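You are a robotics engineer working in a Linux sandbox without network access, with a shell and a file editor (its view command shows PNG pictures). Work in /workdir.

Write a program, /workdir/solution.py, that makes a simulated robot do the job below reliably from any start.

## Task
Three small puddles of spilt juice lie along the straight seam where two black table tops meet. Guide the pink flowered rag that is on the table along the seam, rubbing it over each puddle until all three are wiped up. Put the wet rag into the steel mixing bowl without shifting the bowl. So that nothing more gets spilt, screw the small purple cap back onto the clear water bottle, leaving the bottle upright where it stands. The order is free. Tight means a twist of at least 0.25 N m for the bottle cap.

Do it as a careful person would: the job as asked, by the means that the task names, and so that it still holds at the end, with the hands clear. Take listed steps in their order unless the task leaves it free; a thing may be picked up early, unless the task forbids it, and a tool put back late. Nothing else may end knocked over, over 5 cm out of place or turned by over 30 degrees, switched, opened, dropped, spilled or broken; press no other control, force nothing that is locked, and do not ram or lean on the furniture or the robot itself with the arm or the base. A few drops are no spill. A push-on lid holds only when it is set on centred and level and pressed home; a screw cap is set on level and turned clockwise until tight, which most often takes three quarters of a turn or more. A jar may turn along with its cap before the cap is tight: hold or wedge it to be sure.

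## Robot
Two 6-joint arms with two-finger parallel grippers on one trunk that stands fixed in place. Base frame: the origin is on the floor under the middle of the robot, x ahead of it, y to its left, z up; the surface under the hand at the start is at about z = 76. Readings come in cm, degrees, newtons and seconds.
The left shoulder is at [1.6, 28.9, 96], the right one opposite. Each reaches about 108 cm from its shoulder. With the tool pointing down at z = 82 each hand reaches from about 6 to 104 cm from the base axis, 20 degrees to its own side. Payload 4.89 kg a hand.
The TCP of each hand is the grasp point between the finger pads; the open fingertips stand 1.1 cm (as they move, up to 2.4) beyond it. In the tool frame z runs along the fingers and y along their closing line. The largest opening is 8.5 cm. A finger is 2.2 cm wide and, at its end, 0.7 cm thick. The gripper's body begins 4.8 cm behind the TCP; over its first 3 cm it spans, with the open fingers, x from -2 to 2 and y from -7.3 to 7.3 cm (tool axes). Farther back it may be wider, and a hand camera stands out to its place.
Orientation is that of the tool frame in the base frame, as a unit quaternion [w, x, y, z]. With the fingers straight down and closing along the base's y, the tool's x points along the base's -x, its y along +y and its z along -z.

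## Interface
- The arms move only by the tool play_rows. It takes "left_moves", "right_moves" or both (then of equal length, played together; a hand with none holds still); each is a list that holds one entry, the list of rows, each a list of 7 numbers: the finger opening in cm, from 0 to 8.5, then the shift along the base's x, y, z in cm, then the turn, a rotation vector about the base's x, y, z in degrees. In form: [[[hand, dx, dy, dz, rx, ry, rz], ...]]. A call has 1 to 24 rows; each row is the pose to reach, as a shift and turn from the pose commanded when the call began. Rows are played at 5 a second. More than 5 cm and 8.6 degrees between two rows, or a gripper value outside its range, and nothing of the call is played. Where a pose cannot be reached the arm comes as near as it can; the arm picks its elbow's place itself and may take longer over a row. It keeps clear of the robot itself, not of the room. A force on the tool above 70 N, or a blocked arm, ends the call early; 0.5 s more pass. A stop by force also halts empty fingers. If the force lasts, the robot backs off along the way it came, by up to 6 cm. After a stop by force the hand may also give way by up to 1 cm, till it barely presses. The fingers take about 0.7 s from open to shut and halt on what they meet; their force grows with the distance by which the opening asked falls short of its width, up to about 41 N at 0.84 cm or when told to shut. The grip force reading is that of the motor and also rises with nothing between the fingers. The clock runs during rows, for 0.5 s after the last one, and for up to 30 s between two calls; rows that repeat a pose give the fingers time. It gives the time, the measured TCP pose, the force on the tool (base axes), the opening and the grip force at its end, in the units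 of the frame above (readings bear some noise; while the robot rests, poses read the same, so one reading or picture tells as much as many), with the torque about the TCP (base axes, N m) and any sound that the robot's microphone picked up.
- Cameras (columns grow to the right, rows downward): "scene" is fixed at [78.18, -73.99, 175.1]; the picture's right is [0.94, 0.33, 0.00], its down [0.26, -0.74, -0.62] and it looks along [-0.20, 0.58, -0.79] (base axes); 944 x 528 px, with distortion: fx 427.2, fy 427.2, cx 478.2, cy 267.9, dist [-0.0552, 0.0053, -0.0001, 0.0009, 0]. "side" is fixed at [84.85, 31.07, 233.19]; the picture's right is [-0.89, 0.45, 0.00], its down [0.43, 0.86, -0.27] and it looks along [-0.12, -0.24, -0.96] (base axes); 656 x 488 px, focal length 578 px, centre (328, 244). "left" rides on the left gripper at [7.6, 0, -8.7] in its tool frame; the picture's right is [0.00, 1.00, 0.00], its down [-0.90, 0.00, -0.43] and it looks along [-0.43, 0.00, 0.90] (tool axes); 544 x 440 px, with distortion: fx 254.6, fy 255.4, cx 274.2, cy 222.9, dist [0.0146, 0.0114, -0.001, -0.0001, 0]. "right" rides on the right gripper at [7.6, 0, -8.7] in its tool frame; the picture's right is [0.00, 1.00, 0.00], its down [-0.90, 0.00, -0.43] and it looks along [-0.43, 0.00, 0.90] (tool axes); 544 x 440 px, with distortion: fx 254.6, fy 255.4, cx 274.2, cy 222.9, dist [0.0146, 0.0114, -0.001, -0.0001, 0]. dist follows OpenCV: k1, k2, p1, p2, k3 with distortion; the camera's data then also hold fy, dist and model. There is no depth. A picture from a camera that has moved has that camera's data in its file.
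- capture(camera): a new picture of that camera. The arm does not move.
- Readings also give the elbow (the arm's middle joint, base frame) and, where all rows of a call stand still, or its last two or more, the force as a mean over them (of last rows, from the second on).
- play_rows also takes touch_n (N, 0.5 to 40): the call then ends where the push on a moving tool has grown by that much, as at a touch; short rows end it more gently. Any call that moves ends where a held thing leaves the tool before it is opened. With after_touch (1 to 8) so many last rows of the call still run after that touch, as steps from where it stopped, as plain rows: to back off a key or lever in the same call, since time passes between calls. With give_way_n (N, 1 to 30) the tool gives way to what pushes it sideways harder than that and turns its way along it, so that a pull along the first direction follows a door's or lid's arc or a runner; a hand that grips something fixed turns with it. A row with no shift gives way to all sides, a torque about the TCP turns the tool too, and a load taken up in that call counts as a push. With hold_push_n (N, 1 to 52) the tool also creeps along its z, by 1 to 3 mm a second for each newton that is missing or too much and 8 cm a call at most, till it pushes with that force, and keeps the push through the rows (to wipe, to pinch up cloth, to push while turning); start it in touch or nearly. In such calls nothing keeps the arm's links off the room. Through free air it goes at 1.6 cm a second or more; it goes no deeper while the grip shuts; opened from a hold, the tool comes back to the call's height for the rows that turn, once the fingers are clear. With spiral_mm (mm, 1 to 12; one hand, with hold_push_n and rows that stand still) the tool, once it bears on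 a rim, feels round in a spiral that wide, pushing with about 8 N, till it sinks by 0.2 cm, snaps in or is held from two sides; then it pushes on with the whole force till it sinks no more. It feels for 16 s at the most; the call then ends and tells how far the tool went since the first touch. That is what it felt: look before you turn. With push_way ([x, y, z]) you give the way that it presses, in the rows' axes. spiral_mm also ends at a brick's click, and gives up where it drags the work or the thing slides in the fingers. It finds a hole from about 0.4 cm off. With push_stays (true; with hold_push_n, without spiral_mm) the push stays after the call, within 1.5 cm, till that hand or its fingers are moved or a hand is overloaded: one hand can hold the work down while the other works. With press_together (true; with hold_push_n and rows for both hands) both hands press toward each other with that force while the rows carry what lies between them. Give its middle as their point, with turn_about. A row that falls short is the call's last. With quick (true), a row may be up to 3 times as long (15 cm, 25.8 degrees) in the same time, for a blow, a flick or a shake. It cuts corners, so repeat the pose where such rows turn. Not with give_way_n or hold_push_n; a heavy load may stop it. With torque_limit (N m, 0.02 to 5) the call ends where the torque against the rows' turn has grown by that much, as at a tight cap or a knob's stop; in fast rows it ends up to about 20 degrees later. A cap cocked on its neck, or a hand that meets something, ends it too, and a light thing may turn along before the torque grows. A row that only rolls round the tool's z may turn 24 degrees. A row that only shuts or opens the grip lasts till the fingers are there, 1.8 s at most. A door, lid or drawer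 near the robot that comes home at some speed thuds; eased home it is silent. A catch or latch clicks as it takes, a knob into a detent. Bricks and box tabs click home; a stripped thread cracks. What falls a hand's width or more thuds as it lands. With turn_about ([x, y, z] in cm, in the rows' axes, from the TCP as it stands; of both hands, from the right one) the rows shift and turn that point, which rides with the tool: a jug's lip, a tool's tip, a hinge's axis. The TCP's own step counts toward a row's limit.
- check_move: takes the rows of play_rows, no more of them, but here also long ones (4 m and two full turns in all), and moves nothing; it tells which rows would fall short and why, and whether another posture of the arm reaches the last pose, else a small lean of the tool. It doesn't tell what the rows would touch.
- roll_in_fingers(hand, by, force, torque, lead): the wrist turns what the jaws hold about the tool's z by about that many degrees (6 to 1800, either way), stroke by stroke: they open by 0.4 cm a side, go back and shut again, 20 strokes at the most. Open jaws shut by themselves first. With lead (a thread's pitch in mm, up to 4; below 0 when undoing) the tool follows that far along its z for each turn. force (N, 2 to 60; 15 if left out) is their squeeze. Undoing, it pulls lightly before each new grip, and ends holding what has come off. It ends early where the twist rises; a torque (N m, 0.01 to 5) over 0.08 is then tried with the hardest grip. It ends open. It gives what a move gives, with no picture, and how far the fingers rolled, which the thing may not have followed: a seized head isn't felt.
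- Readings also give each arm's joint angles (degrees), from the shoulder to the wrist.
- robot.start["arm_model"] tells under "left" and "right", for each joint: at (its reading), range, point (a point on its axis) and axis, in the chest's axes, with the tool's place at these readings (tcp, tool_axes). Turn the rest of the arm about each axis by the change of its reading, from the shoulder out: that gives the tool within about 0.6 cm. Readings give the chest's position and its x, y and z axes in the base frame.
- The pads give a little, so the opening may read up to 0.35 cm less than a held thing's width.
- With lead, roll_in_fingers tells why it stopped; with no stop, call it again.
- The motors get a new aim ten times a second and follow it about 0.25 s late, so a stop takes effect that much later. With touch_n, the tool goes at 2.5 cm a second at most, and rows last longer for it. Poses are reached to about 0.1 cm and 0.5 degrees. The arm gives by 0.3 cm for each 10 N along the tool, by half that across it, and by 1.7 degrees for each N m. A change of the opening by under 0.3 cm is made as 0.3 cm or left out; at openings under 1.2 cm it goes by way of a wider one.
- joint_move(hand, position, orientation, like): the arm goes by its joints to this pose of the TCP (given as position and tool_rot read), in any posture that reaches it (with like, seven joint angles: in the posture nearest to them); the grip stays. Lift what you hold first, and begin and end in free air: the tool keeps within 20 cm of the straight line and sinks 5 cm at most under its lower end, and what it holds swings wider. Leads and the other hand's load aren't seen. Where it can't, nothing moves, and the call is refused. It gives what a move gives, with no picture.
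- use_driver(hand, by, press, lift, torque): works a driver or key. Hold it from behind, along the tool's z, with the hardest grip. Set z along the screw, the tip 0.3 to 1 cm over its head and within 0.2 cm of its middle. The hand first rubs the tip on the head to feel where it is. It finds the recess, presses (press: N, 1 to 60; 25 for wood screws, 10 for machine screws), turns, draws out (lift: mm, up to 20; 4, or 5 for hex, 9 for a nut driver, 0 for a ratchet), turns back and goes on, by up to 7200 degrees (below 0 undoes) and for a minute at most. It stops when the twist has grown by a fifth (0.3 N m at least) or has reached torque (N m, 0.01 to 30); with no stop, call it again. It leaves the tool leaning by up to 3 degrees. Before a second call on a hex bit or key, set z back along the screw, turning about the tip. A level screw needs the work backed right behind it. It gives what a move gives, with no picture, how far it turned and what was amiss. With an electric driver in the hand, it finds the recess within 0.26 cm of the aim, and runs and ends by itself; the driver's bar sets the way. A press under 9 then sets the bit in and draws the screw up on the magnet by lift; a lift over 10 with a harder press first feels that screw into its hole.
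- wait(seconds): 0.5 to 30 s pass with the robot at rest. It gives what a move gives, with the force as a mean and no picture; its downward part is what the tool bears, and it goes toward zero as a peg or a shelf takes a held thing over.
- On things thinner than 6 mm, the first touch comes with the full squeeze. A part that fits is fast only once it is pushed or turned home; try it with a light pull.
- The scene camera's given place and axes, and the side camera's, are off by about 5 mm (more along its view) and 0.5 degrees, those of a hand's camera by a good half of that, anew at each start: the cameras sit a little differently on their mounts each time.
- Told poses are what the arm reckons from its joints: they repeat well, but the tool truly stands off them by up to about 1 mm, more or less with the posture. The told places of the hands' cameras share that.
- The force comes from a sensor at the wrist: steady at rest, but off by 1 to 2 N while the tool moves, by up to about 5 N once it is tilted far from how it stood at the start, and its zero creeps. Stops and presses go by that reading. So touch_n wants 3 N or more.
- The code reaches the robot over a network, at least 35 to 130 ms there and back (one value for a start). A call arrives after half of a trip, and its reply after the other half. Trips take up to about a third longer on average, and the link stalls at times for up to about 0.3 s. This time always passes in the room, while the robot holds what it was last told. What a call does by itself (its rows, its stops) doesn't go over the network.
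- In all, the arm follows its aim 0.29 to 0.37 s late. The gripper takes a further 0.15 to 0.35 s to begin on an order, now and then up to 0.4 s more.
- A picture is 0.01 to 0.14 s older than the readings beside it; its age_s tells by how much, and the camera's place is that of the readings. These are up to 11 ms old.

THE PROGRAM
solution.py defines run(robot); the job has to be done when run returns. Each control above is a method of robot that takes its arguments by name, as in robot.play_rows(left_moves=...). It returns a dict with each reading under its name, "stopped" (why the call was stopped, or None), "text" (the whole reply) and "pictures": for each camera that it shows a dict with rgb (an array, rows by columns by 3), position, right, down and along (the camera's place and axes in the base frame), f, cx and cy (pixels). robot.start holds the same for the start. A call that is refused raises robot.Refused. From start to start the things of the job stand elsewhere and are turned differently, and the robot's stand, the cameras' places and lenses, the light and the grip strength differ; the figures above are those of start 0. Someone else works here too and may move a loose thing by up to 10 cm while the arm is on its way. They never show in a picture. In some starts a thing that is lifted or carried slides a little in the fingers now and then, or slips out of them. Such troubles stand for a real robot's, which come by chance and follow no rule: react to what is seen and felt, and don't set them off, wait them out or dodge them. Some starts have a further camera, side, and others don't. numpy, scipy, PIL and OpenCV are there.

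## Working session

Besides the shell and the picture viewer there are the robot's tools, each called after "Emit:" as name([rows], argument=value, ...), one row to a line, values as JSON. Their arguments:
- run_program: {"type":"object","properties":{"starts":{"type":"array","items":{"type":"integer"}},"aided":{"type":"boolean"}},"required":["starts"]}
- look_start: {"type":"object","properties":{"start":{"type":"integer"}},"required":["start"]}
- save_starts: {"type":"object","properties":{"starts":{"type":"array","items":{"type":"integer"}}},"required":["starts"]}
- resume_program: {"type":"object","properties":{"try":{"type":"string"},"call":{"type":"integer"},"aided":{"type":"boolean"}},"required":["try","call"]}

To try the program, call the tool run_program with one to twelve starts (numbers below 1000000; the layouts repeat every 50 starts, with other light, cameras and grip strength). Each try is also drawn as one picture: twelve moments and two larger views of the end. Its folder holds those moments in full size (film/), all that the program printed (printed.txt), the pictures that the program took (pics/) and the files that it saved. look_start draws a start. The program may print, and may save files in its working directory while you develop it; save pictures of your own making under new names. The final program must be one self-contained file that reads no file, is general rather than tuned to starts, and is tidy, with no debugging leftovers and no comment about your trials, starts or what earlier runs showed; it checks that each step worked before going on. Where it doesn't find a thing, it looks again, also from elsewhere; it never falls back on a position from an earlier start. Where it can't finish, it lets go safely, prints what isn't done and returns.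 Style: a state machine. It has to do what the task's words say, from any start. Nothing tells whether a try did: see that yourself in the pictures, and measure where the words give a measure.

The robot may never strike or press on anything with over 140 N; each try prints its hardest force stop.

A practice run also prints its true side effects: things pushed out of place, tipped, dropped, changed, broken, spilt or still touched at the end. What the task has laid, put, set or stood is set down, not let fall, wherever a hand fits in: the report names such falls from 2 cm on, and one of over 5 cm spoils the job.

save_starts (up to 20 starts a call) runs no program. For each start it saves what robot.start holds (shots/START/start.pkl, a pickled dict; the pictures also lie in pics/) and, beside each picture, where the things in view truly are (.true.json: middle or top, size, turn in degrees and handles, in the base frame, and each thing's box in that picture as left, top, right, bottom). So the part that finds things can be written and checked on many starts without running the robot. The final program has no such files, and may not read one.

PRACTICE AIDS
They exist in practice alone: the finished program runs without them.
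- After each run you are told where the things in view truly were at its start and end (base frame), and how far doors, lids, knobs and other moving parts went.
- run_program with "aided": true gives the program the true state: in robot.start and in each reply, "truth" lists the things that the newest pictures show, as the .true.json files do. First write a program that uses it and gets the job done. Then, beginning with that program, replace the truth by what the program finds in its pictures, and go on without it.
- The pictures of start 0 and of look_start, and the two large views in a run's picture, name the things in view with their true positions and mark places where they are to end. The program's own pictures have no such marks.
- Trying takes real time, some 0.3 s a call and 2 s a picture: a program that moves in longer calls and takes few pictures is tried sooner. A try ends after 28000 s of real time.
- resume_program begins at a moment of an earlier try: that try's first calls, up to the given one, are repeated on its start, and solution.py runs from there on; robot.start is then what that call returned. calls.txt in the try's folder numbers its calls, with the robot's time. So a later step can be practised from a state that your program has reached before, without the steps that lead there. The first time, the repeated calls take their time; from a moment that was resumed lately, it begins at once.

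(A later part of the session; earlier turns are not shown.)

View /tmp/a.png

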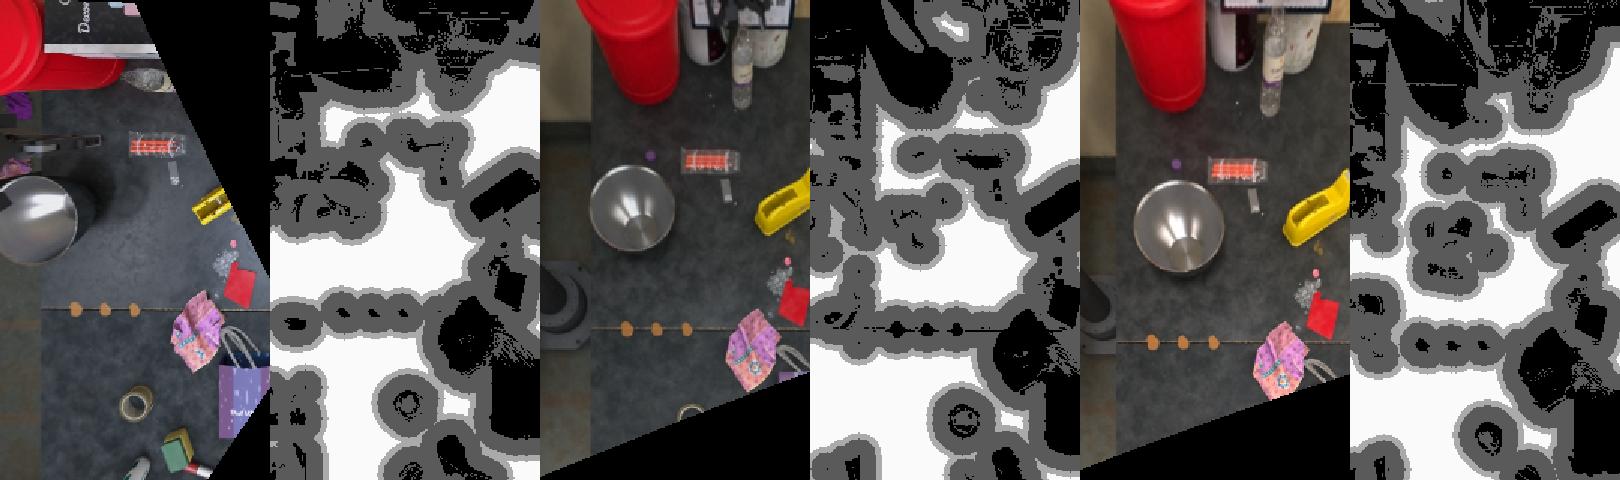

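```bash
cd /workdir/dev; cat build.sh; cat mkx.sh; wc -l src/*; cat src/a_head.py src/b_vision.py
```

```text
#!/bin/bash
# usage: build.sh clean | build.sh debug [extra.py]
cd /workdir/dev
if [ "$1" = clean ]; then cat src/[a-e]_*.py | grep -v '^ *DEBUG(' > ../solution.py
else cat src/[a-e]_*.py src/z_debug.py > ../solution.py
 [ -n "$2" ] && cat "$2" >> ../solution.py
 cat >> ../solution.py <<'F'
def run(robot):
    j = Job(_Spy(robot))
    if 'PREPARE' in globals(): PREPARE(j)
    j.run()
F
fi
python3 -c "import ast;ast.parse(open('../solution.py').read())" && wc -l ../solution.py
#!/bin/bash
# usage: mkx.sh START experiment.py  -> builds a debug solution for resume_program
cd /workdir/dev
python3 - "$1" > /tmp/x_all.py <<'P'
import sys,pickle
s=pickle.load(open(f'/workdir/shots/{sys.argv[1]}/start.pkl','rb'))
import numpy as np
def plain(x):
    if isinstance(x,dict): return {k:plain(v) for k,v in x.items()}
    if isinstance(x,(list,tuple,np.ndarray)): return [plain(v) for v in x]
    return x.item() if hasattr(x,'item') else x
print('_MODEL=',plain(s['arm_model']))
print('''_init=_Spy.__init__
def _init2(s,r):
    _init(s,r); s.start={'arm_model':_MODEL,**r.start}; s.start['pictures']={'scene':0}
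_Spy.__init__=_init2
def TRUTH(job,tag=''):
    o=job.robot.r.capture(camera='left')
    DEBUG('   TRUTH',tag,*[(t['name'][:10],t['centre'],t.get('yaw'),t.get('tilt')) for t in o.get('truth',[]) if t['name'][:3] in('wat','bot')])
def STILL(job,s=0.6,h='left'):
    o=job.robot.r.wait(seconds=s); job.left.reading.update(o)
    DEBUG('   still',o[h+'_position'],'F',o[h+'_contact_force'],'T',o[h+'_ft_torque'],'w',o[h+'_width'])
''')
P
cat "$2" >> /tmp/x_all.py
./build.sh debug /tmp/x_all.py
   60 src/a_head.py
  233 src/b_vision.py
  112 src/c_fit.py
  197 src/d_arm.py
  548 src/e_job.py
   34 src/z_debug.py
 1184 total
"""Wipe up three puddles with the rag, put the rag into the bowl and screw the cap onto the bottle.

Lengths are in cm, angles in degrees, forces in N and twists in N m, all in the robot's base frame.
"""
import collections
import enum
import itertools

import cv2
import numpy as np
from scipy.optimize import least_squares
from scipy.spatial.transform import Rotation

TABLE = 76.0
WORK_AREA = (25.0, 115.0, -85.0, 75.0)

# Sizes of the things; heights are measured from the table.
CAP_RADIUS, CAP_HEIGHT = 1.52, 1.4
BOWL_RADIUS, BOWL_HEIGHT = 12.75, 12.4
BUCKET_RADIUS, BUCKET_HEIGHT = 14.3, 27.0
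BOTTLE_RADIUS, BOTTLE_HEIGHT = 3.1, 23.5
BAND_FOOT, LABEL_FOOT, LABEL_TOP = 7.8, 9.5, 14.7


def unit(vector):
    return np.asarray(vector, float) / np.linalg.norm(vector)


def at(xy, z):
    return np.array([xy[0], xy[1], z], float)


def heading(degrees):
    """Level unit vectors with the given bearings."""
    angle = np.radians(degrees)
    return np.stack([np.cos(angle), np.sin(angle), np.zeros_like(angle)], -1)


def around(xy, half):
    return xy[0] - half, xy[0] + half, xy[1] - half, xy[1] + half


def grid(area, cell, z):
    xs, ys = np.meshgrid(np.arange(area[0], area[1], cell), np.arange(area[2], area[3], cell))
    return np.dstack([xs, ys, np.full_like(xs, z)])


def disc(radius):
    size = 2 * int(round(radius)) + 1
    return cv2.getStructuringElement(cv2.MORPH_ELLIPSE, (size, size))


class Stuck(Exception):
    """A part of the job can't be finished."""


class Slipped(Exception):
    """The fingers have lost what they held."""


# ---------------------------------------------------------------- seeing

class View:
    """A picture with its camera. Its tones (purple, warm, light) are relative to the table top's."""

    def __init__(self, picture):
        self.origin = np.array(picture["position"], float)
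        self.axes = np.array([picture[key] for key in ("right", "down", "along")], float)
        self.focal = np.array([picture["f"], picture.get("fy", picture["f"])], float)
        self.centre = np.array([picture["cx"], picture["cy"]], float)
        self.lens = np.zeros(5) if picture.get("dist") is None else np.array(picture["dist"], float)
        self.rgb = cv2.GaussianBlur(picture["rgb"].astype(np.float32), (0, 0), 0.6)
        red, green, blue = cv2.split(np.log(self.rgb + 8))
        self.tones = np.dstack([(red + blue) / 2 - green, red - blue, (red + green + blue) / 3])
        top = self.sample(grid((40, 100, -70, 50), 1.0, TABLE)).reshape(-1, 3)
        top = top[(abs(top[:, 0]) < 0.1) & (abs(top[:, 1]) < 0.3) & (abs(top[:, 2] - 4.4) < 0.55)]
        self.tones -= np.median(top, 0) if len(top) > 100 else np.float32([0, 0, 4.4])

    def project(self, points):
        local = (np.asarray(points, float) - self.origin) @ self.axes.T
        depth = np.maximum(local[..., 2], 1e-6)
        x, y = local[..., 0] / depth, local[..., 1] / depth
        r2 = np.minimum(x * x + y * y, 3.0)
        k1, k2, p1, p2, k3 = self.lens
        gain = 1 + r2 * (k1 + r2 * (k2 + r2 * k3))
        bent = np.stack([x * gain + 2 * p1 * x * y + p2 * (r2 + 2 * x * x),
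                         y * gain + 2 * p2 * x * y + p1 * (r2 + 2 * y * y)], -1)
        return np.where((r2 < 3.0)[..., None], bent * self.focal + self.centre, -1000.0)

    def pixels(self, places, image=None):
        """The tones (or another image's values) at a 2-D array of pixel places; NaN off the picture."""
        image = self.tones if image is None else image
        return cv2.remap(image, places.astype(np.float32), None, cv2.INTER_LINEAR,
                         borderMode=cv2.BORDER_CONSTANT, borderValue=(np.nan,) * 4)

    def sample(self, points):
        return self.pixels(self.project(points))

    def sharpness(self, xy):
        """Pixels per cm at a place on the table."""
        return self.focal[0] / np.linalg.norm(at(xy, TABLE) - self.origin)


def is_juice(tones):
    purple, warm, light = np.moveaxis(tones, -1, 0)
    return (warm > 0.4) & (purple > -0.2) & (purple < 0.04) & (light > 0.05)


def is_purple(tones):
    purple, warm, _ = np.moveaxis(tones, -1, 0)
    return (purple > 0.17) & (warm > -0.5) & (warm < 0.25)


def is_pink(tones):
    purple, warm, light = np.moveaxis(tones, -1, 0)
    return (purple > 0.07) & (purple < 0.55) & (warm > -0.05) & (warm < 0.85) & (light > 0.15)


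def is_red(tones):
    return (tones[..., 0] > 0.55) & (tones[..., 1] > 1.0)


def patches(mask, points):
    """Yield each connected patch of a mask over a grid as (its cells, middle, area, length / width)."""
    cell = points[0, 1, 0] - points[0, 0, 0]
    count, labels, stats, _ = cv2.connectedComponentsWithStats(mask.astype(np.uint8))
    for label in range(1, count):
        area = stats[label, cv2.CC_STAT_AREA] * cell ** 2
        if area > 2.0:
            cells = labels == label
            xy = points[cells][:, :2]
            narrow, long = np.linalg.eigvalsh(np.cov(xy.T)) + cell ** 2 / 12
            yield cells, xy.mean(0), area, np.sqrt(long / narrow)


def agree(sightings, within):
    """Merge (place, weight) sightings that lie close together; the best supported come first."""
    groups = []
    for place, weight in sorted(sightings, key=lambda sighting: -sighting[1]):
        near = [group for group in groups if np.linalg.norm(group[0][0] - place) < within]
        if near:
            near[0].append((place, weight))
        else:
            groups.append([(place, weight)])
    merged = [(np.average([p for p, _ in group], 0, [w ** 2 for _, w in group]), sum(w for _, w in group))
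              for group in groups]
    return sorted(merged, key=lambda sighting: -sighting[1])


def find_puddles(views):
    """The middles of three juice-coloured patches in a row, the nearest first, or None."""
    points = grid(WORK_AREA, 0.33, TABLE)
    sightings = []
    for view in views:
        tones = view.sample(points)
        juice = is_juice(tones)
        glint = (tones[..., 2] > 0.6) & (abs(tones[..., 0]) < 0.08)
        wet = cv2.morphologyEx((juice | glint).astype(np.uint8), cv2.MORPH_OPEN, disc(2))
        for cells, middle, area, stretch in patches(wet, points):
            if 5 < area < 45 and stretch < 2 and juice[cells].mean() > 0.15:
                sightings.append((middle, juice[cells].mean() * min(view.sharpness(middle), 6)))
    best, most = None, 0
    for trio in itertools.combinations(agree(sightings, 3.0)[:8], 3):
        row = np.array([place for place, _ in trio])
        _, spread, ways = np.linalg.svd(row - row.mean(0))
        row = row[np.argsort(row @ ways[0] * np.sign(ways[0, 0]))]
        gaps = np.linalg.norm(np.diff(row, axis=0), axis=1)
        support = sum(weight for _, weight in trio)
        if spread[1] < 1.5 and 4 < gaps.min() and gaps.max() < 22 and support > most:
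            best, most = row, support
    return best


def rag_patches(view):
    """Yield the pink patches that may be the rag as (middle, area, points, their distance from the hem)."""
    points = grid(WORK_AREA, 0.5, TABLE + 1.5)
    tones = view.sample(points)
    cloth = cv2.morphologyEx(is_pink(tones).astype(np.uint8), cv2.MORPH_CLOSE, disc(3))
    cloth = cv2.morphologyEx(cloth, cv2.MORPH_OPEN, disc(3))
    for cells, middle, area, stretch in patches(cloth, points):
        purple, warm, _ = tones[cells].T
        violet, salmon = np.mean((purple > 0.22) & (warm < 0.35)), np.mean((purple < 0.22) & (warm > 0.25))
        if 35 < area < 700 and stretch < 3.5 and violet > 0.1 and salmon > 0.05:
            outline = cv2.findContours(cells.astype(np.uint8), cv2.RETR_EXTERNAL, cv2.CHAIN_APPROX_SIMPLE)[0]
            solid = cv2.fillPoly(np.zeros(cells.shape, np.uint8), outline, 1)
            inset = cv2.distanceTransform(solid, cv2.DIST_L2, 5) * 0.5
            yield middle, area, points[solid > 0], inset[solid > 0]


def find_rag(views):
    """The middle of the rag, or None."""
    found = agree([(middle, np.sqrt(area)) for view in views for middle, area, _, _ in rag_patches(view)], 9.0)
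    return found[0][0] if found else None


def best_cell(scores, points):
    row, column = np.unravel_index(np.argmax(scores), scores.shape)
    return points[row, column, :2], scores[row, column]


def ring_kernel(inner, outer, cell):
    reach = np.arange(-int(outer / cell) - 1, int(outer / cell) + 2) * cell
    radius = np.hypot(*np.meshgrid(reach, reach))
    kernel = ((radius >= inner) & (radius <= outer)).astype(np.float32)
    return kernel / kernel.sum()


def find_bowl(views):
    """The middle of the bowl, from its rim, a thin bright circle, or None."""
    cell = 0.4
    points = grid(WORK_AREA, cell, TABLE + BOWL_HEIGHT)
    shares = []
    for view in views:
        tones = view.sample(points)
        steel = (abs(tones[..., 0]) < 0.15) & (abs(tones[..., 1]) < 0.45)
        ridge = cv2.morphologyEx(np.nan_to_num(tones[..., 2], nan=5.0), cv2.MORPH_TOPHAT, disc(3))
        line = cv2.dilate((np.clip(ridge / 0.25, 0, 1) * steel).astype(np.float32), disc(1))
        on, inside, outside = (cv2.filter2D(line, -1, ring_kernel(radius - 0.3, radius + 0.3, cell),
                                            borderType=cv2.BORDER_CONSTANT)
                               for radius in BOWL_RADIUS + np.array([0, -2.0, 2.0]))
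        shares.append(on - (inside + outside) / 2)
    place, _ = best_cell(sum(cv2.GaussianBlur(share, (0, 0), 2) for share in shares), points)
    near = np.linalg.norm(points[..., :2] - place, axis=-1) < 2.5
    sightings = [best_cell(share * near, points) for share in shares]
    sightings = [(xy, share * view.sharpness(xy)) for (xy, share), view in zip(sightings, views) if share > 0.3]
    return agree(sightings, 5.0)[0][0] if sightings else None


def find_bucket(views):
    """The middle of the big red bucket, from the edge of its lid, or None."""
    points = grid(WORK_AREA, 0.5, TABLE + BUCKET_HEIGHT - 0.7)
    score = 0
    for view in views:
        tones = view.sample(points)
        red = is_red(tones).astype(np.float32)
        other = np.isfinite(tones[..., 0]).astype(np.float32) - red
        lid, edge, beyond = (cv2.filter2D(image, -1, ring_kernel(inner, outer, 0.5), borderType=cv2.BORDER_CONSTANT)
                             for image, inner, outer in ((red - 3 * other, 0, BUCKET_RADIUS),
                                                         (red, BUCKET_RADIUS - 2, BUCKET_RADIUS),
                                                         (red, BUCKET_RADIUS, BUCKET_RADIUS + 2)))
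        score = score + np.maximum(edge - beyond + 0.3 * lid, 0)
    place, best = best_cell(score, points)
    return place if best > 0.5 else None


def cap_sightings(view):
    """Yield each small, round, lone purple patch on the table as (place, weight)."""
    points = grid(WORK_AREA, 0.25, TABLE + 0.6 * CAP_HEIGHT)
    tones = view.sample(points)
    coloured = tones[..., 0] > 0.12
    for cells, middle, area, stretch in patches(is_purple(tones), points):
        if 3.5 < area < 17 and stretch < 2:
            beside = abs(np.linalg.norm(points[..., :2] - middle, axis=-1) - 3.7) < 0.7
            if coloured[beside].mean() < 0.2 and np.median(tones[cells, 2]) > -0.7:
                yield middle, min(view.sharpness(middle), 8) / stretch


def find_cap(views):
    """The place of the cap on the table, or None."""
    found = agree([sighting for view in views for sighting in cap_sightings(view)], 3.0)
    return found[0][0] if found else None


def label_scores(view, points):
    """How much a bottle standing at each point would match: a purple band below a cream label."""
    towards = np.degrees(np.arctan2(view.origin[1] - points[..., 1], view.origin[0] - points[..., 0]))

    def share(test, heights, sides=(-40, 0, 40), radius=BOTTLE_RADIUS):
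        return np.mean([test(view.sample(points + radius * heading(towards + side) + [0, 0, height]))
                        for height, side in itertools.product(heights, sides)], 0)

    def cream(tones):
        purple, warm, light = np.moveaxis(tones, -1, 0)
        return (abs(purple) < 0.12) & (warm > 0.1) & (warm < 0.65) & (light > 0.1)

    band = share(lambda t: np.clip(np.nan_to_num(t[..., 0]) / 0.2, 0, 1) * (t[..., 1] < 0.45), [BAND_FOOT + 0.7])
    label = share(cream, np.linspace(LABEL_FOOT + 1, LABEL_TOP - 0.8, 4))
    clear = share(lambda t: (abs(t[..., 0]) < 0.12) & (t[..., 1] < 0.25), [BAND_FOOT - 2.5, BAND_FOOT - 5])
    flowered = share(is_pink, [BAND_FOOT, LABEL_FOOT + 2, LABEL_TOP], (-90, 90), BOTTLE_RADIUS + 2)
    return band * label * clear * (flowered < 0.3)


def find_bottle(views):
    """The place where the bottle stands, or None."""
    points = grid(WORK_AREA, 0.5, TABLE)
    scores = [label_scores(view, points).astype(np.float32) for view in views]
    place, _ = best_cell(sum(cv2.GaussianBlur(cv2.dilate(score, disc(2)), (0, 0), 1.5) for score in scores), points)
    near = np.linalg.norm(points[..., :2] - place, axis=-1) < 3.0
    sightings = [best_cell(cv2.GaussianBlur(score, (0, 0), 0.7) * near, points) for score in scores]
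    sightings = [(xy, score * view.sharpness(xy)) for (xy, score), view in zip(sightings, views) if score > 0.2]
    return agree(sightings, 6.0)[0][0] if sightings else None
```

```bash
cd /workdir/dev; cat src/c_fit.py src/d_arm.py src/z_debug.py
```

```text
def label_outline(view, xy, radius):
    """Pixel places and outward normals along the label's two flanks and the near part of its top edge."""
    to_camera = view.origin[:2] - xy
    towards = np.degrees(np.arctan2(to_camera[1], to_camera[0]))
    graze = np.degrees(np.arccos(min(radius / np.linalg.norm(to_camera), 0.9)))
    up = np.array([0, 0, 1.0])
    flank = np.linspace(LABEL_FOOT + 0.7, LABEL_TOP - 2.0, 10)
    heights = np.r_[flank, flank, np.full(40, LABEL_TOP)]
    radial = heading(towards + graze * np.r_[-np.ones(10), np.ones(10), np.linspace(-0.7, 0.7, 40)])
    on_top = (heights == LABEL_TOP)[:, None]
    along, outward = np.where(on_top, np.cross(up, radial), up), np.where(on_top, up, radial)
    points = at(xy, TABLE) + radius * radial + np.outer(heights, up)
    places = view.project(points)
    normals = (view.project(points + 0.01 * along) - places)[:, ::-1] * [1, -1]
    normals *= np.sign(np.sum(normals * (view.project(points + 0.01 * outward) - places), 1))[:, None]
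    return places, normals / (np.linalg.norm(normals, axis=1, keepdims=True) + 1e-12)


def steepest_falls(view, image, places, normals, reach):
    """Where an image falls most steeply along each normal, within so many pixels of its place."""
    steps = np.arange(-reach - 0.5, reach + 0.51, 0.125)
    profiles = np.nan_to_num(view.pixels(places[:, None] + steps[:, None] * normals[:, None], image))
    falls = np.maximum(profiles[:, :-8] - profiles[:, 8:], 0)
    steps = steps[4:-4]
    weights = falls ** 2 * (abs(steps - steps[falls.argmax(1)][:, None]) <= 1.25) + 1e-9
    return places + normals * (weights @ steps / weights.sum(1))[:, None]


def fit_bottle(view, xy):
    """The bottle's axis from the edges of its label in a close view, or None where they don't fit."""
    creamy = view.rgb @ np.float32([1.0, 0.5, -1.0])
    change = np.zeros(3)

    def outline(trial):
        return label_outline(view, xy + trial[:2], BOTTLE_RADIUS + trial[2])

    for reach in (10.0, 5.0, 2.5, 2.0):
        places, normals = outline(change)
        edges = steepest_falls(view, creamy, places, normals, reach)
        fit = least_squares(lambda trial: np.sum((outline(trial)[0] - edges) * normals, 1), change,
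                            loss="soft_l1", f_scale=0.2, bounds=([-2, -2, -0.2], [2, 2, 0.2]))
        change = fit.x
    return xy + change[:2] if np.mean(abs(fit.fun) < 0.5) > 0.7 else None


def fit_held_cap(view, position, rotation):
    """The middle of the cap's mouth in the tool frame, from the cap's outline between the fingers, or None."""
    bluish = view.rgb[..., 2] - view.rgb[..., 1]
    bearings = np.r_[np.linspace(-50, 50, 30), np.linspace(130, 230, 30)]
    depths = np.outer(np.repeat([0, -CAP_HEIGHT], 30), [0, 0, 1])

    def outline(mouth, wider=0.0):
        return view.project(position + (mouth + (CAP_RADIUS + wider) * heading(bearings) + depths) @ rotation.T)

    def misfit(mouth):
        return np.sum((outline(mouth) - edges) * normals, 1)

    def contrast(mouth):
        inside, outside = (view.pixels(outline(mouth, wider)[None], bluish) for wider in (-0.15, 0.15))
        return np.nan_to_num(np.clip(inside - outside, -20, 20).mean())

    mouth = max((np.array([x, y, z]) for x in np.arange(-1.2, 1.3, 0.2) for y in np.arange(-0.75, 0.8, 0.25)
                 for z in np.arange(0.8, 3.7, 0.2)), key=contrast)
    if contrast(mouth) < 8:
        return None
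    for reach in (3.0, 2.0):
        places = outline(mouth)
        normals = np.gradient(places.reshape(2, 30, 2), axis=1).reshape(-1, 2)[:, ::-1] * [1, -1]
        normals *= (np.sign(np.sum(normals * (outline(mouth, 0.1) - places), 1)) / np.hypot(*normals.T))[:, None]
        edges = steepest_falls(view, bluish, places, normals, reach)
        mouth = least_squares(misfit, mouth, loss="soft_l1", f_scale=0.3).x
    return mouth if np.median(abs(misfit(mouth))) < 0.6 else None


def bare_table(view, points):
    """Which points of a grid show nothing but table top."""
    tones = view.sample(points)
    light = np.nan_to_num(tones[..., 2]).astype(np.float32)
    even = abs(light - cv2.GaussianBlur(light, (0, 0), 4)) < 0.2
    return even & (abs(tones[..., 0]) < 0.08) & (abs(tones[..., 1]) < 0.25) & (abs(tones[..., 2]) < 0.6)


def juice_left(view, ends):
    """The area of juice in a strip along a line, or None where too much of the strip is hidden."""
    way = unit(ends[1] - ends[0])
    along, across = np.meshgrid(np.arange(0, np.linalg.norm(ends[1] - ends[0]), 0.2), np.arange(-5, 5, 0.2))
    xy = ends[0] + along[..., None] * way + across[..., None] * [-way[1], way[0]]
    tones = view.sample(np.dstack([xy, np.full_like(along, TABLE)]))
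    plain = abs(tones[..., 0]) < 0.15
    if plain.mean() < 0.9:
        return None
    warm = tones[..., 1] - np.median(tones[..., 1][plain])
    glint = cv2.morphologyEx(np.nan_to_num(tones[..., 2]).astype(np.float32), cv2.MORPH_TOPHAT, disc(15))
    strong, faint = (cv2.morphologyEx((plain & wet).astype(np.uint8), cv2.MORPH_OPEN, disc(radius))
                     for wet, radius in (((warm > 0.5) | (glint > 0.6), 2), (warm > 0.25, 4)))
    return (strong | faint).sum() * 0.2 ** 2


def rag_in_bowl(view, bowl):
    """Whether a view from above shows pink cloth within the bowl's rim and hardly any of it beyond."""
    points = grid(around(bowl, BOWL_RADIUS + 12), 0.3, TABLE + BOWL_HEIGHT)
    radius = np.linalg.norm(points[..., :2] - bowl, axis=-1)
    cloth = cv2.morphologyEx(is_pink(view.sample(points)).astype(np.uint8), cv2.MORPH_CLOSE, disc(3))
    inside = beyond = 0.0
    for cells, _, area, _ in patches(cv2.morphologyEx(cloth, cv2.MORPH_OPEN, disc(2)), points):
        if radius[cells].min() < BOWL_RADIUS - 1:
            share = np.mean(radius[cells] > BOWL_RADIUS + 1)
            inside, beyond = inside + (1 - share) * area, beyond + share * area
    DEBUG("rag in bowl", inside, beyond)
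    return inside > 30 and beyond < 10


# ---------------------------------------------------------------- moving

def turn(vector):
    return Rotation.from_rotvec(vector, degrees=True).as_matrix()


def turn_between(start, end):
    return Rotation.from_matrix(end @ start.T).as_rotvec(degrees=True)


def pointing(yaw, lean=0.0):
    """The tool pointing down, turned by yaw, its fingers leaning away from the camera's side."""
    return turn([0, 0, yaw]) @ turn([0, -lean, 0]) @ np.diag([-1.0, 1.0, -1.0])


class Linkage:
    """An arm's geometry: which poses it reaches, and how near its links then come to things."""

    # Balls (x, y, z, radius in the tool frame) that cover the fingers, the knuckles and the camera.
    HAND = np.array([[0, 2.5, 0.8, 1.6], [0, -2.5, 0.8, 1.6], [0, 5, -5.5, 2.1], [0, -5, -5.5, 2.1],
                     [7.6, 0, -10, 3.2]])

    def __init__(self, start, side):
        model = start["arm_model"][side]
        chest, origin = np.array(start["chest axes"], float).T, np.array(start["chest position"], float)
        real = np.linalg.norm(model["axis"], axis=1) > 0.5
        self.home, self.limits = np.array(model["at"])[real], np.array(model["range"])[real]
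        self.points = np.array(model["point"])[real] @ chest.T + origin
        self.axes = np.array([unit(chest @ axis) for axis in np.array(model["axis"])[real]])
        self.tcp, self.tool = chest @ model["tcp"] + origin, chest @ np.array(model["tool_axes"]).T
        self.base = self.points[0, :2]

    def chain(self, angles):
        rotation, shift, points, axes = np.eye(3), np.zeros(3), [], []
        for point, axis, step in zip(self.points, self.axes, turn(self.axes * (angles - self.home)[:, None])):
            points.append(rotation @ point + shift)
            axes.append(rotation @ axis)
            shift, rotation = shift + rotation @ (point - step @ point), rotation @ step
        return rotation @ self.tcp + shift, rotation @ self.tool, np.array(points), np.array(axes)

    def joints(self, position, rotation):
        """The joints' places with the tool at a pose, or None where the arm would have to stretch out fully."""
        angles = self.home.astype(float)
        for _ in range(80):
            tcp, tool, points, axes = self.chain(angles)
            error = np.r_[position - tcp, 30 * np.radians(turn_between(tool, rotation))]
            if np.linalg.norm(error) < 0.01:
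                return points if angles[2] > 9 else None
            slopes = np.r_[np.cross(axes, tcp - points).T, 30 * axes.T]
            step = np.degrees(np.linalg.solve(slopes.T @ slopes + 0.5 * np.eye(6), slopes.T @ error))
            angles = np.clip(angles + step * min(1, 20 / abs(step).max()), *self.limits.T)
        return None

    def clearance(self, position, rotation, obstacles):
        """The least gap to upright cylinders (place, radius, top); -inf for a pose out of reach."""
        joints = self.joints(position, rotation)
        if joints is None:
            return -np.inf
        _, shoulder, elbow, wrist, bend, _ = joints
        side, back = unit(bend - wrist), -rotation[:, 2]
        links = [(shoulder, elbow + 13 * side, 5.0), (elbow + 2 * side, elbow + 14 * side, 5.5), (elbow, wrist, 3.8),
                 (wrist - 2 * side, bend, 4.0), (bend, position + 24 * back, 4.0),
                 (position + 26 * back, position + 10 * back, 4.0)]
        balls = np.vstack([np.c_[np.linspace(start, end, 20), np.full(20, radius)] for start, end, radius in links]
                          + [np.c_[position + self.HAND[:, :3] @ rotation.T, self.HAND[:, 3]]])
        least = np.inf
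        for place, radius, top in obstacles:
            beside, above = np.linalg.norm(balls[:, :2] - place, axis=1) - radius, balls[:, 2] - top
            gaps = np.hypot(np.maximum(beside, 0), np.maximum(above, 0)) + np.minimum(np.maximum(beside, above), 0)
            least = min(least, np.min(gaps - balls[:, 3]))
        return least

    def within_reach(self, position, rotation):
        """The pose itself or, failing that, one that leans outward and at last lies nearer to the arm."""
        outward = at(unit(position[:2] - self.base), 0)
        for lean in (0, 1, 2, 4, 7, 10, 15, 20):
            leaning = turn(lean * np.cross(outward, [0, 0, 1])) @ rotation
            if self.joints(position, leaning) is not None:
                return position, leaning
        for nearer in range(3, 60, 3):
            if self.joints(position - nearer * outward, leaning) is not None:
                return position - nearer * outward, leaning
        raise Stuck("a place is out of the arm's reach")


Load = collections.namedtuple("Load", "least_width position rotation")


class Arm:
    """One arm's readings and moves. Both arms share the newest reading."""

    def __init__(self, robot, side, reading):
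        self.robot, self.side, self.reading = robot, side, reading
        self.linkage = Linkage(robot.start, side)
        self.opening = min(self.width, 8.5)
        self.load = None

    def read(self, name):
        return np.array(self.reading[f"{self.side}_{name}"], float)

    @property
    def position(self):
        return self.read("position")

    @property
    def rotation(self):
        return Rotation.from_quat(np.roll(self.read("tool_rot"), -1)).as_matrix()

    @property
    def yaw(self):
        return np.degrees(np.arctan2(-self.rotation[1, 0], -self.rotation[0, 0]))

    @property
    def width(self):
        return float(self.read("width"))

    @property
    def twist(self):
        return self.read("ft_torque")[2]

    def play(self, shift=(0, 0, 0), rotate=(0, 0, 0), rows=1, **options):
        """Shift and turn the tool evenly over so many rows; True unless the move was stopped."""
        step = np.r_[shift, rotate] / rows
        for done in range(0, rows, 24):
            moves = [[float(self.opening), *(step * row).tolist()] for row in range(1, min(24, rows - done) + 1)]
            self.reading.update(self.robot.play_rows(**{f"{self.side}_moves": [moves]}, **options))
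            if self.load and self.width < self.load.least_width:
                self.load = None
                raise Slipped
            if self.reading["stopped"]:
                return False
        return True

    def move(self, position, rotation=None, step=4.5, **options):
        shift = position - self.position
        rotate = np.zeros(3) if rotation is None else turn_between(self.rotation, rotation)
        rows = int(max(np.linalg.norm(shift) / step, np.linalg.norm(rotate) / 8)) + 1
        return self.play(shift, rotate, rows, **options)

    def fly(self, position, rotation, step=4.5):
        """Move through free air to a pose, or to the nearest one within reach, and make sure of arriving."""
        position, rotation = self.linkage.within_reach(position, rotation)
        for _ in range(3):
            if self.move(position, rotation, step) or "held thing" not in self.reading["stopped"]:
                break
            self.play(rows=3)
        if np.linalg.norm(position - self.position) > 3:
            raise Stuck(f"the {self.side} arm is held up")

    def rise(self, height, step=4.5):
        self.fly(self.position + [0, 0, height], self.rotation, step)

    def grip(self, opening):
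        self.opening, self.load = opening, None
        self.play(rows=4)

    def hold(self, least_width, most_width):
        """True if the shut fingers hold something of such a width; from then on a slip is noticed."""
        if least_width < self.width < most_width:
            self.load = Load(least_width, self.position, self.rotation)
        return self.load is not None

    def push(self, force, rows=5):
        self.play(rows=rows, hold_push_n=force)

    def feel(self, position, step):
        """Move gently toward a place; True if the tool met something on the way."""
        return not self.move(position, step=step, touch_n=3)

    def settle(self, position, rotation, within=0.04):
        """Correct the pose, which small moves reach only in jerks, until it is within a tolerance."""
        for _ in range(7):
            tilted = np.linalg.norm(turn_between(self.rotation, rotation)) > 0.8
            miss = position - self.position
            if not tilted and np.linalg.norm(miss[:2]) < within and abs(miss[2]) < 0.12:
                break
            self.move(position, rotation if tilted else None)

    def travel(self, position, rotation, obstacles, step, lowest):
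        """Go up, across and down to a pose, as low as the obstacles allow."""
        start, goal = (self.position, self.rotation), self.linkage.within_reach(position, rotation)
        routes = []
        for height in [TABLE + height for height in (6, 11, 18, 27, 32, 38, 45) if height >= lowest]:
            first, last = (self.linkage.within_reach(at(place, height), tool) if place[2] < height - 1
                           else (place, tool) for place, tool in (start, goal))
            swing = turn_between(first[1], last[1])
            gap = min(self.linkage.clearance(first[0] + part * (last[0] - first[0]), turn(part * swing) @ first[1],
                                             obstacles) for part in np.linspace(0.06, 0.94, 12))
            routes.append((gap, [first, last, goal]))
            if gap > 2.5:
                break
        DEBUG("routes", [round(route[0], 1) for route in routes])
        for place, tool in max(routes, key=lambda route: route[0])[1]:
            if np.linalg.norm(place - self.position) > 0.3 or np.linalg.norm(turn_between(self.rotation, tool)) > 2:
                self.fly(place, tool, step)




# ======== development footer
np.set_printoptions(suppress=True, precision=3, linewidth=250)
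_log = open("log.txt", "w")
def DEBUG(*a):
    print(*a, file=_log, flush=True)
class _Spy:
    def __init__(s, r):
        s.r, s.start, s.Refused, s.n = r, r.start, r.Refused, 0
    def capture(s, camera):
        o = s.r.capture(camera=camera); s.n += 1
        DEBUG(f"[{s.n}] capture {camera}", *[(t['name'][:12], t['centre'], t.get('yaw'), t.get('tilt')) for t in o.get('truth', []) if t['name'][:3] in ('spa', 'ste', 'wat', 'bot')])
        return o
    def wait(s, **k):
        s.n += 1
        return s.r.wait(**k)
    def play_rows(s, **k):
        o = s.r.play_rows(**k); s.n += 1
        h = 'left' if 'left_moves' in k else 'right'; rows = k[h + '_moves'][0]
        R = Rotation.from_quat(np.roll(o[h + '_tool_rot'], -1)).as_matrix()
        DEBUG(f"[{s.n}] {o['time_s']:.1f} {h[0]} {len(rows)}x{np.round(rows[-1], 2).tolist()}", {a: b for a, b in k.items() if 'moves' not in a} or '', '->', o[h + '_position'],
              f"yaw {np.degrees(np.arctan2(-R[1, 0], -R[0, 0])):.1f} lean {np.round(np.degrees(R[:2, 2]), 1).tolist()} F", o[h + '_contact_force'], 'T', o[h + '_ft_torque'], 'w', o[h + '_width'], 'g', o[h + '_grip_force'],
              'STOP ' + o['stopped'][:110] if o['stopped'] else '', *[(a, b) for a, b in o.items() if 'sound' in a and b],
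              *[l for l in o['text'].split('\n') if 'short' in l or 'hear' in l or 'sound' in l])
        return o
def _wrap(name):
    f = getattr(Job, name)
    def g(self):
        DEBUG('=====', name)
        return f(self)
    setattr(Job, name, g)
for _s in State:
    if hasattr(Job, _s.name.lower()): _wrap(_s.name.lower())
```

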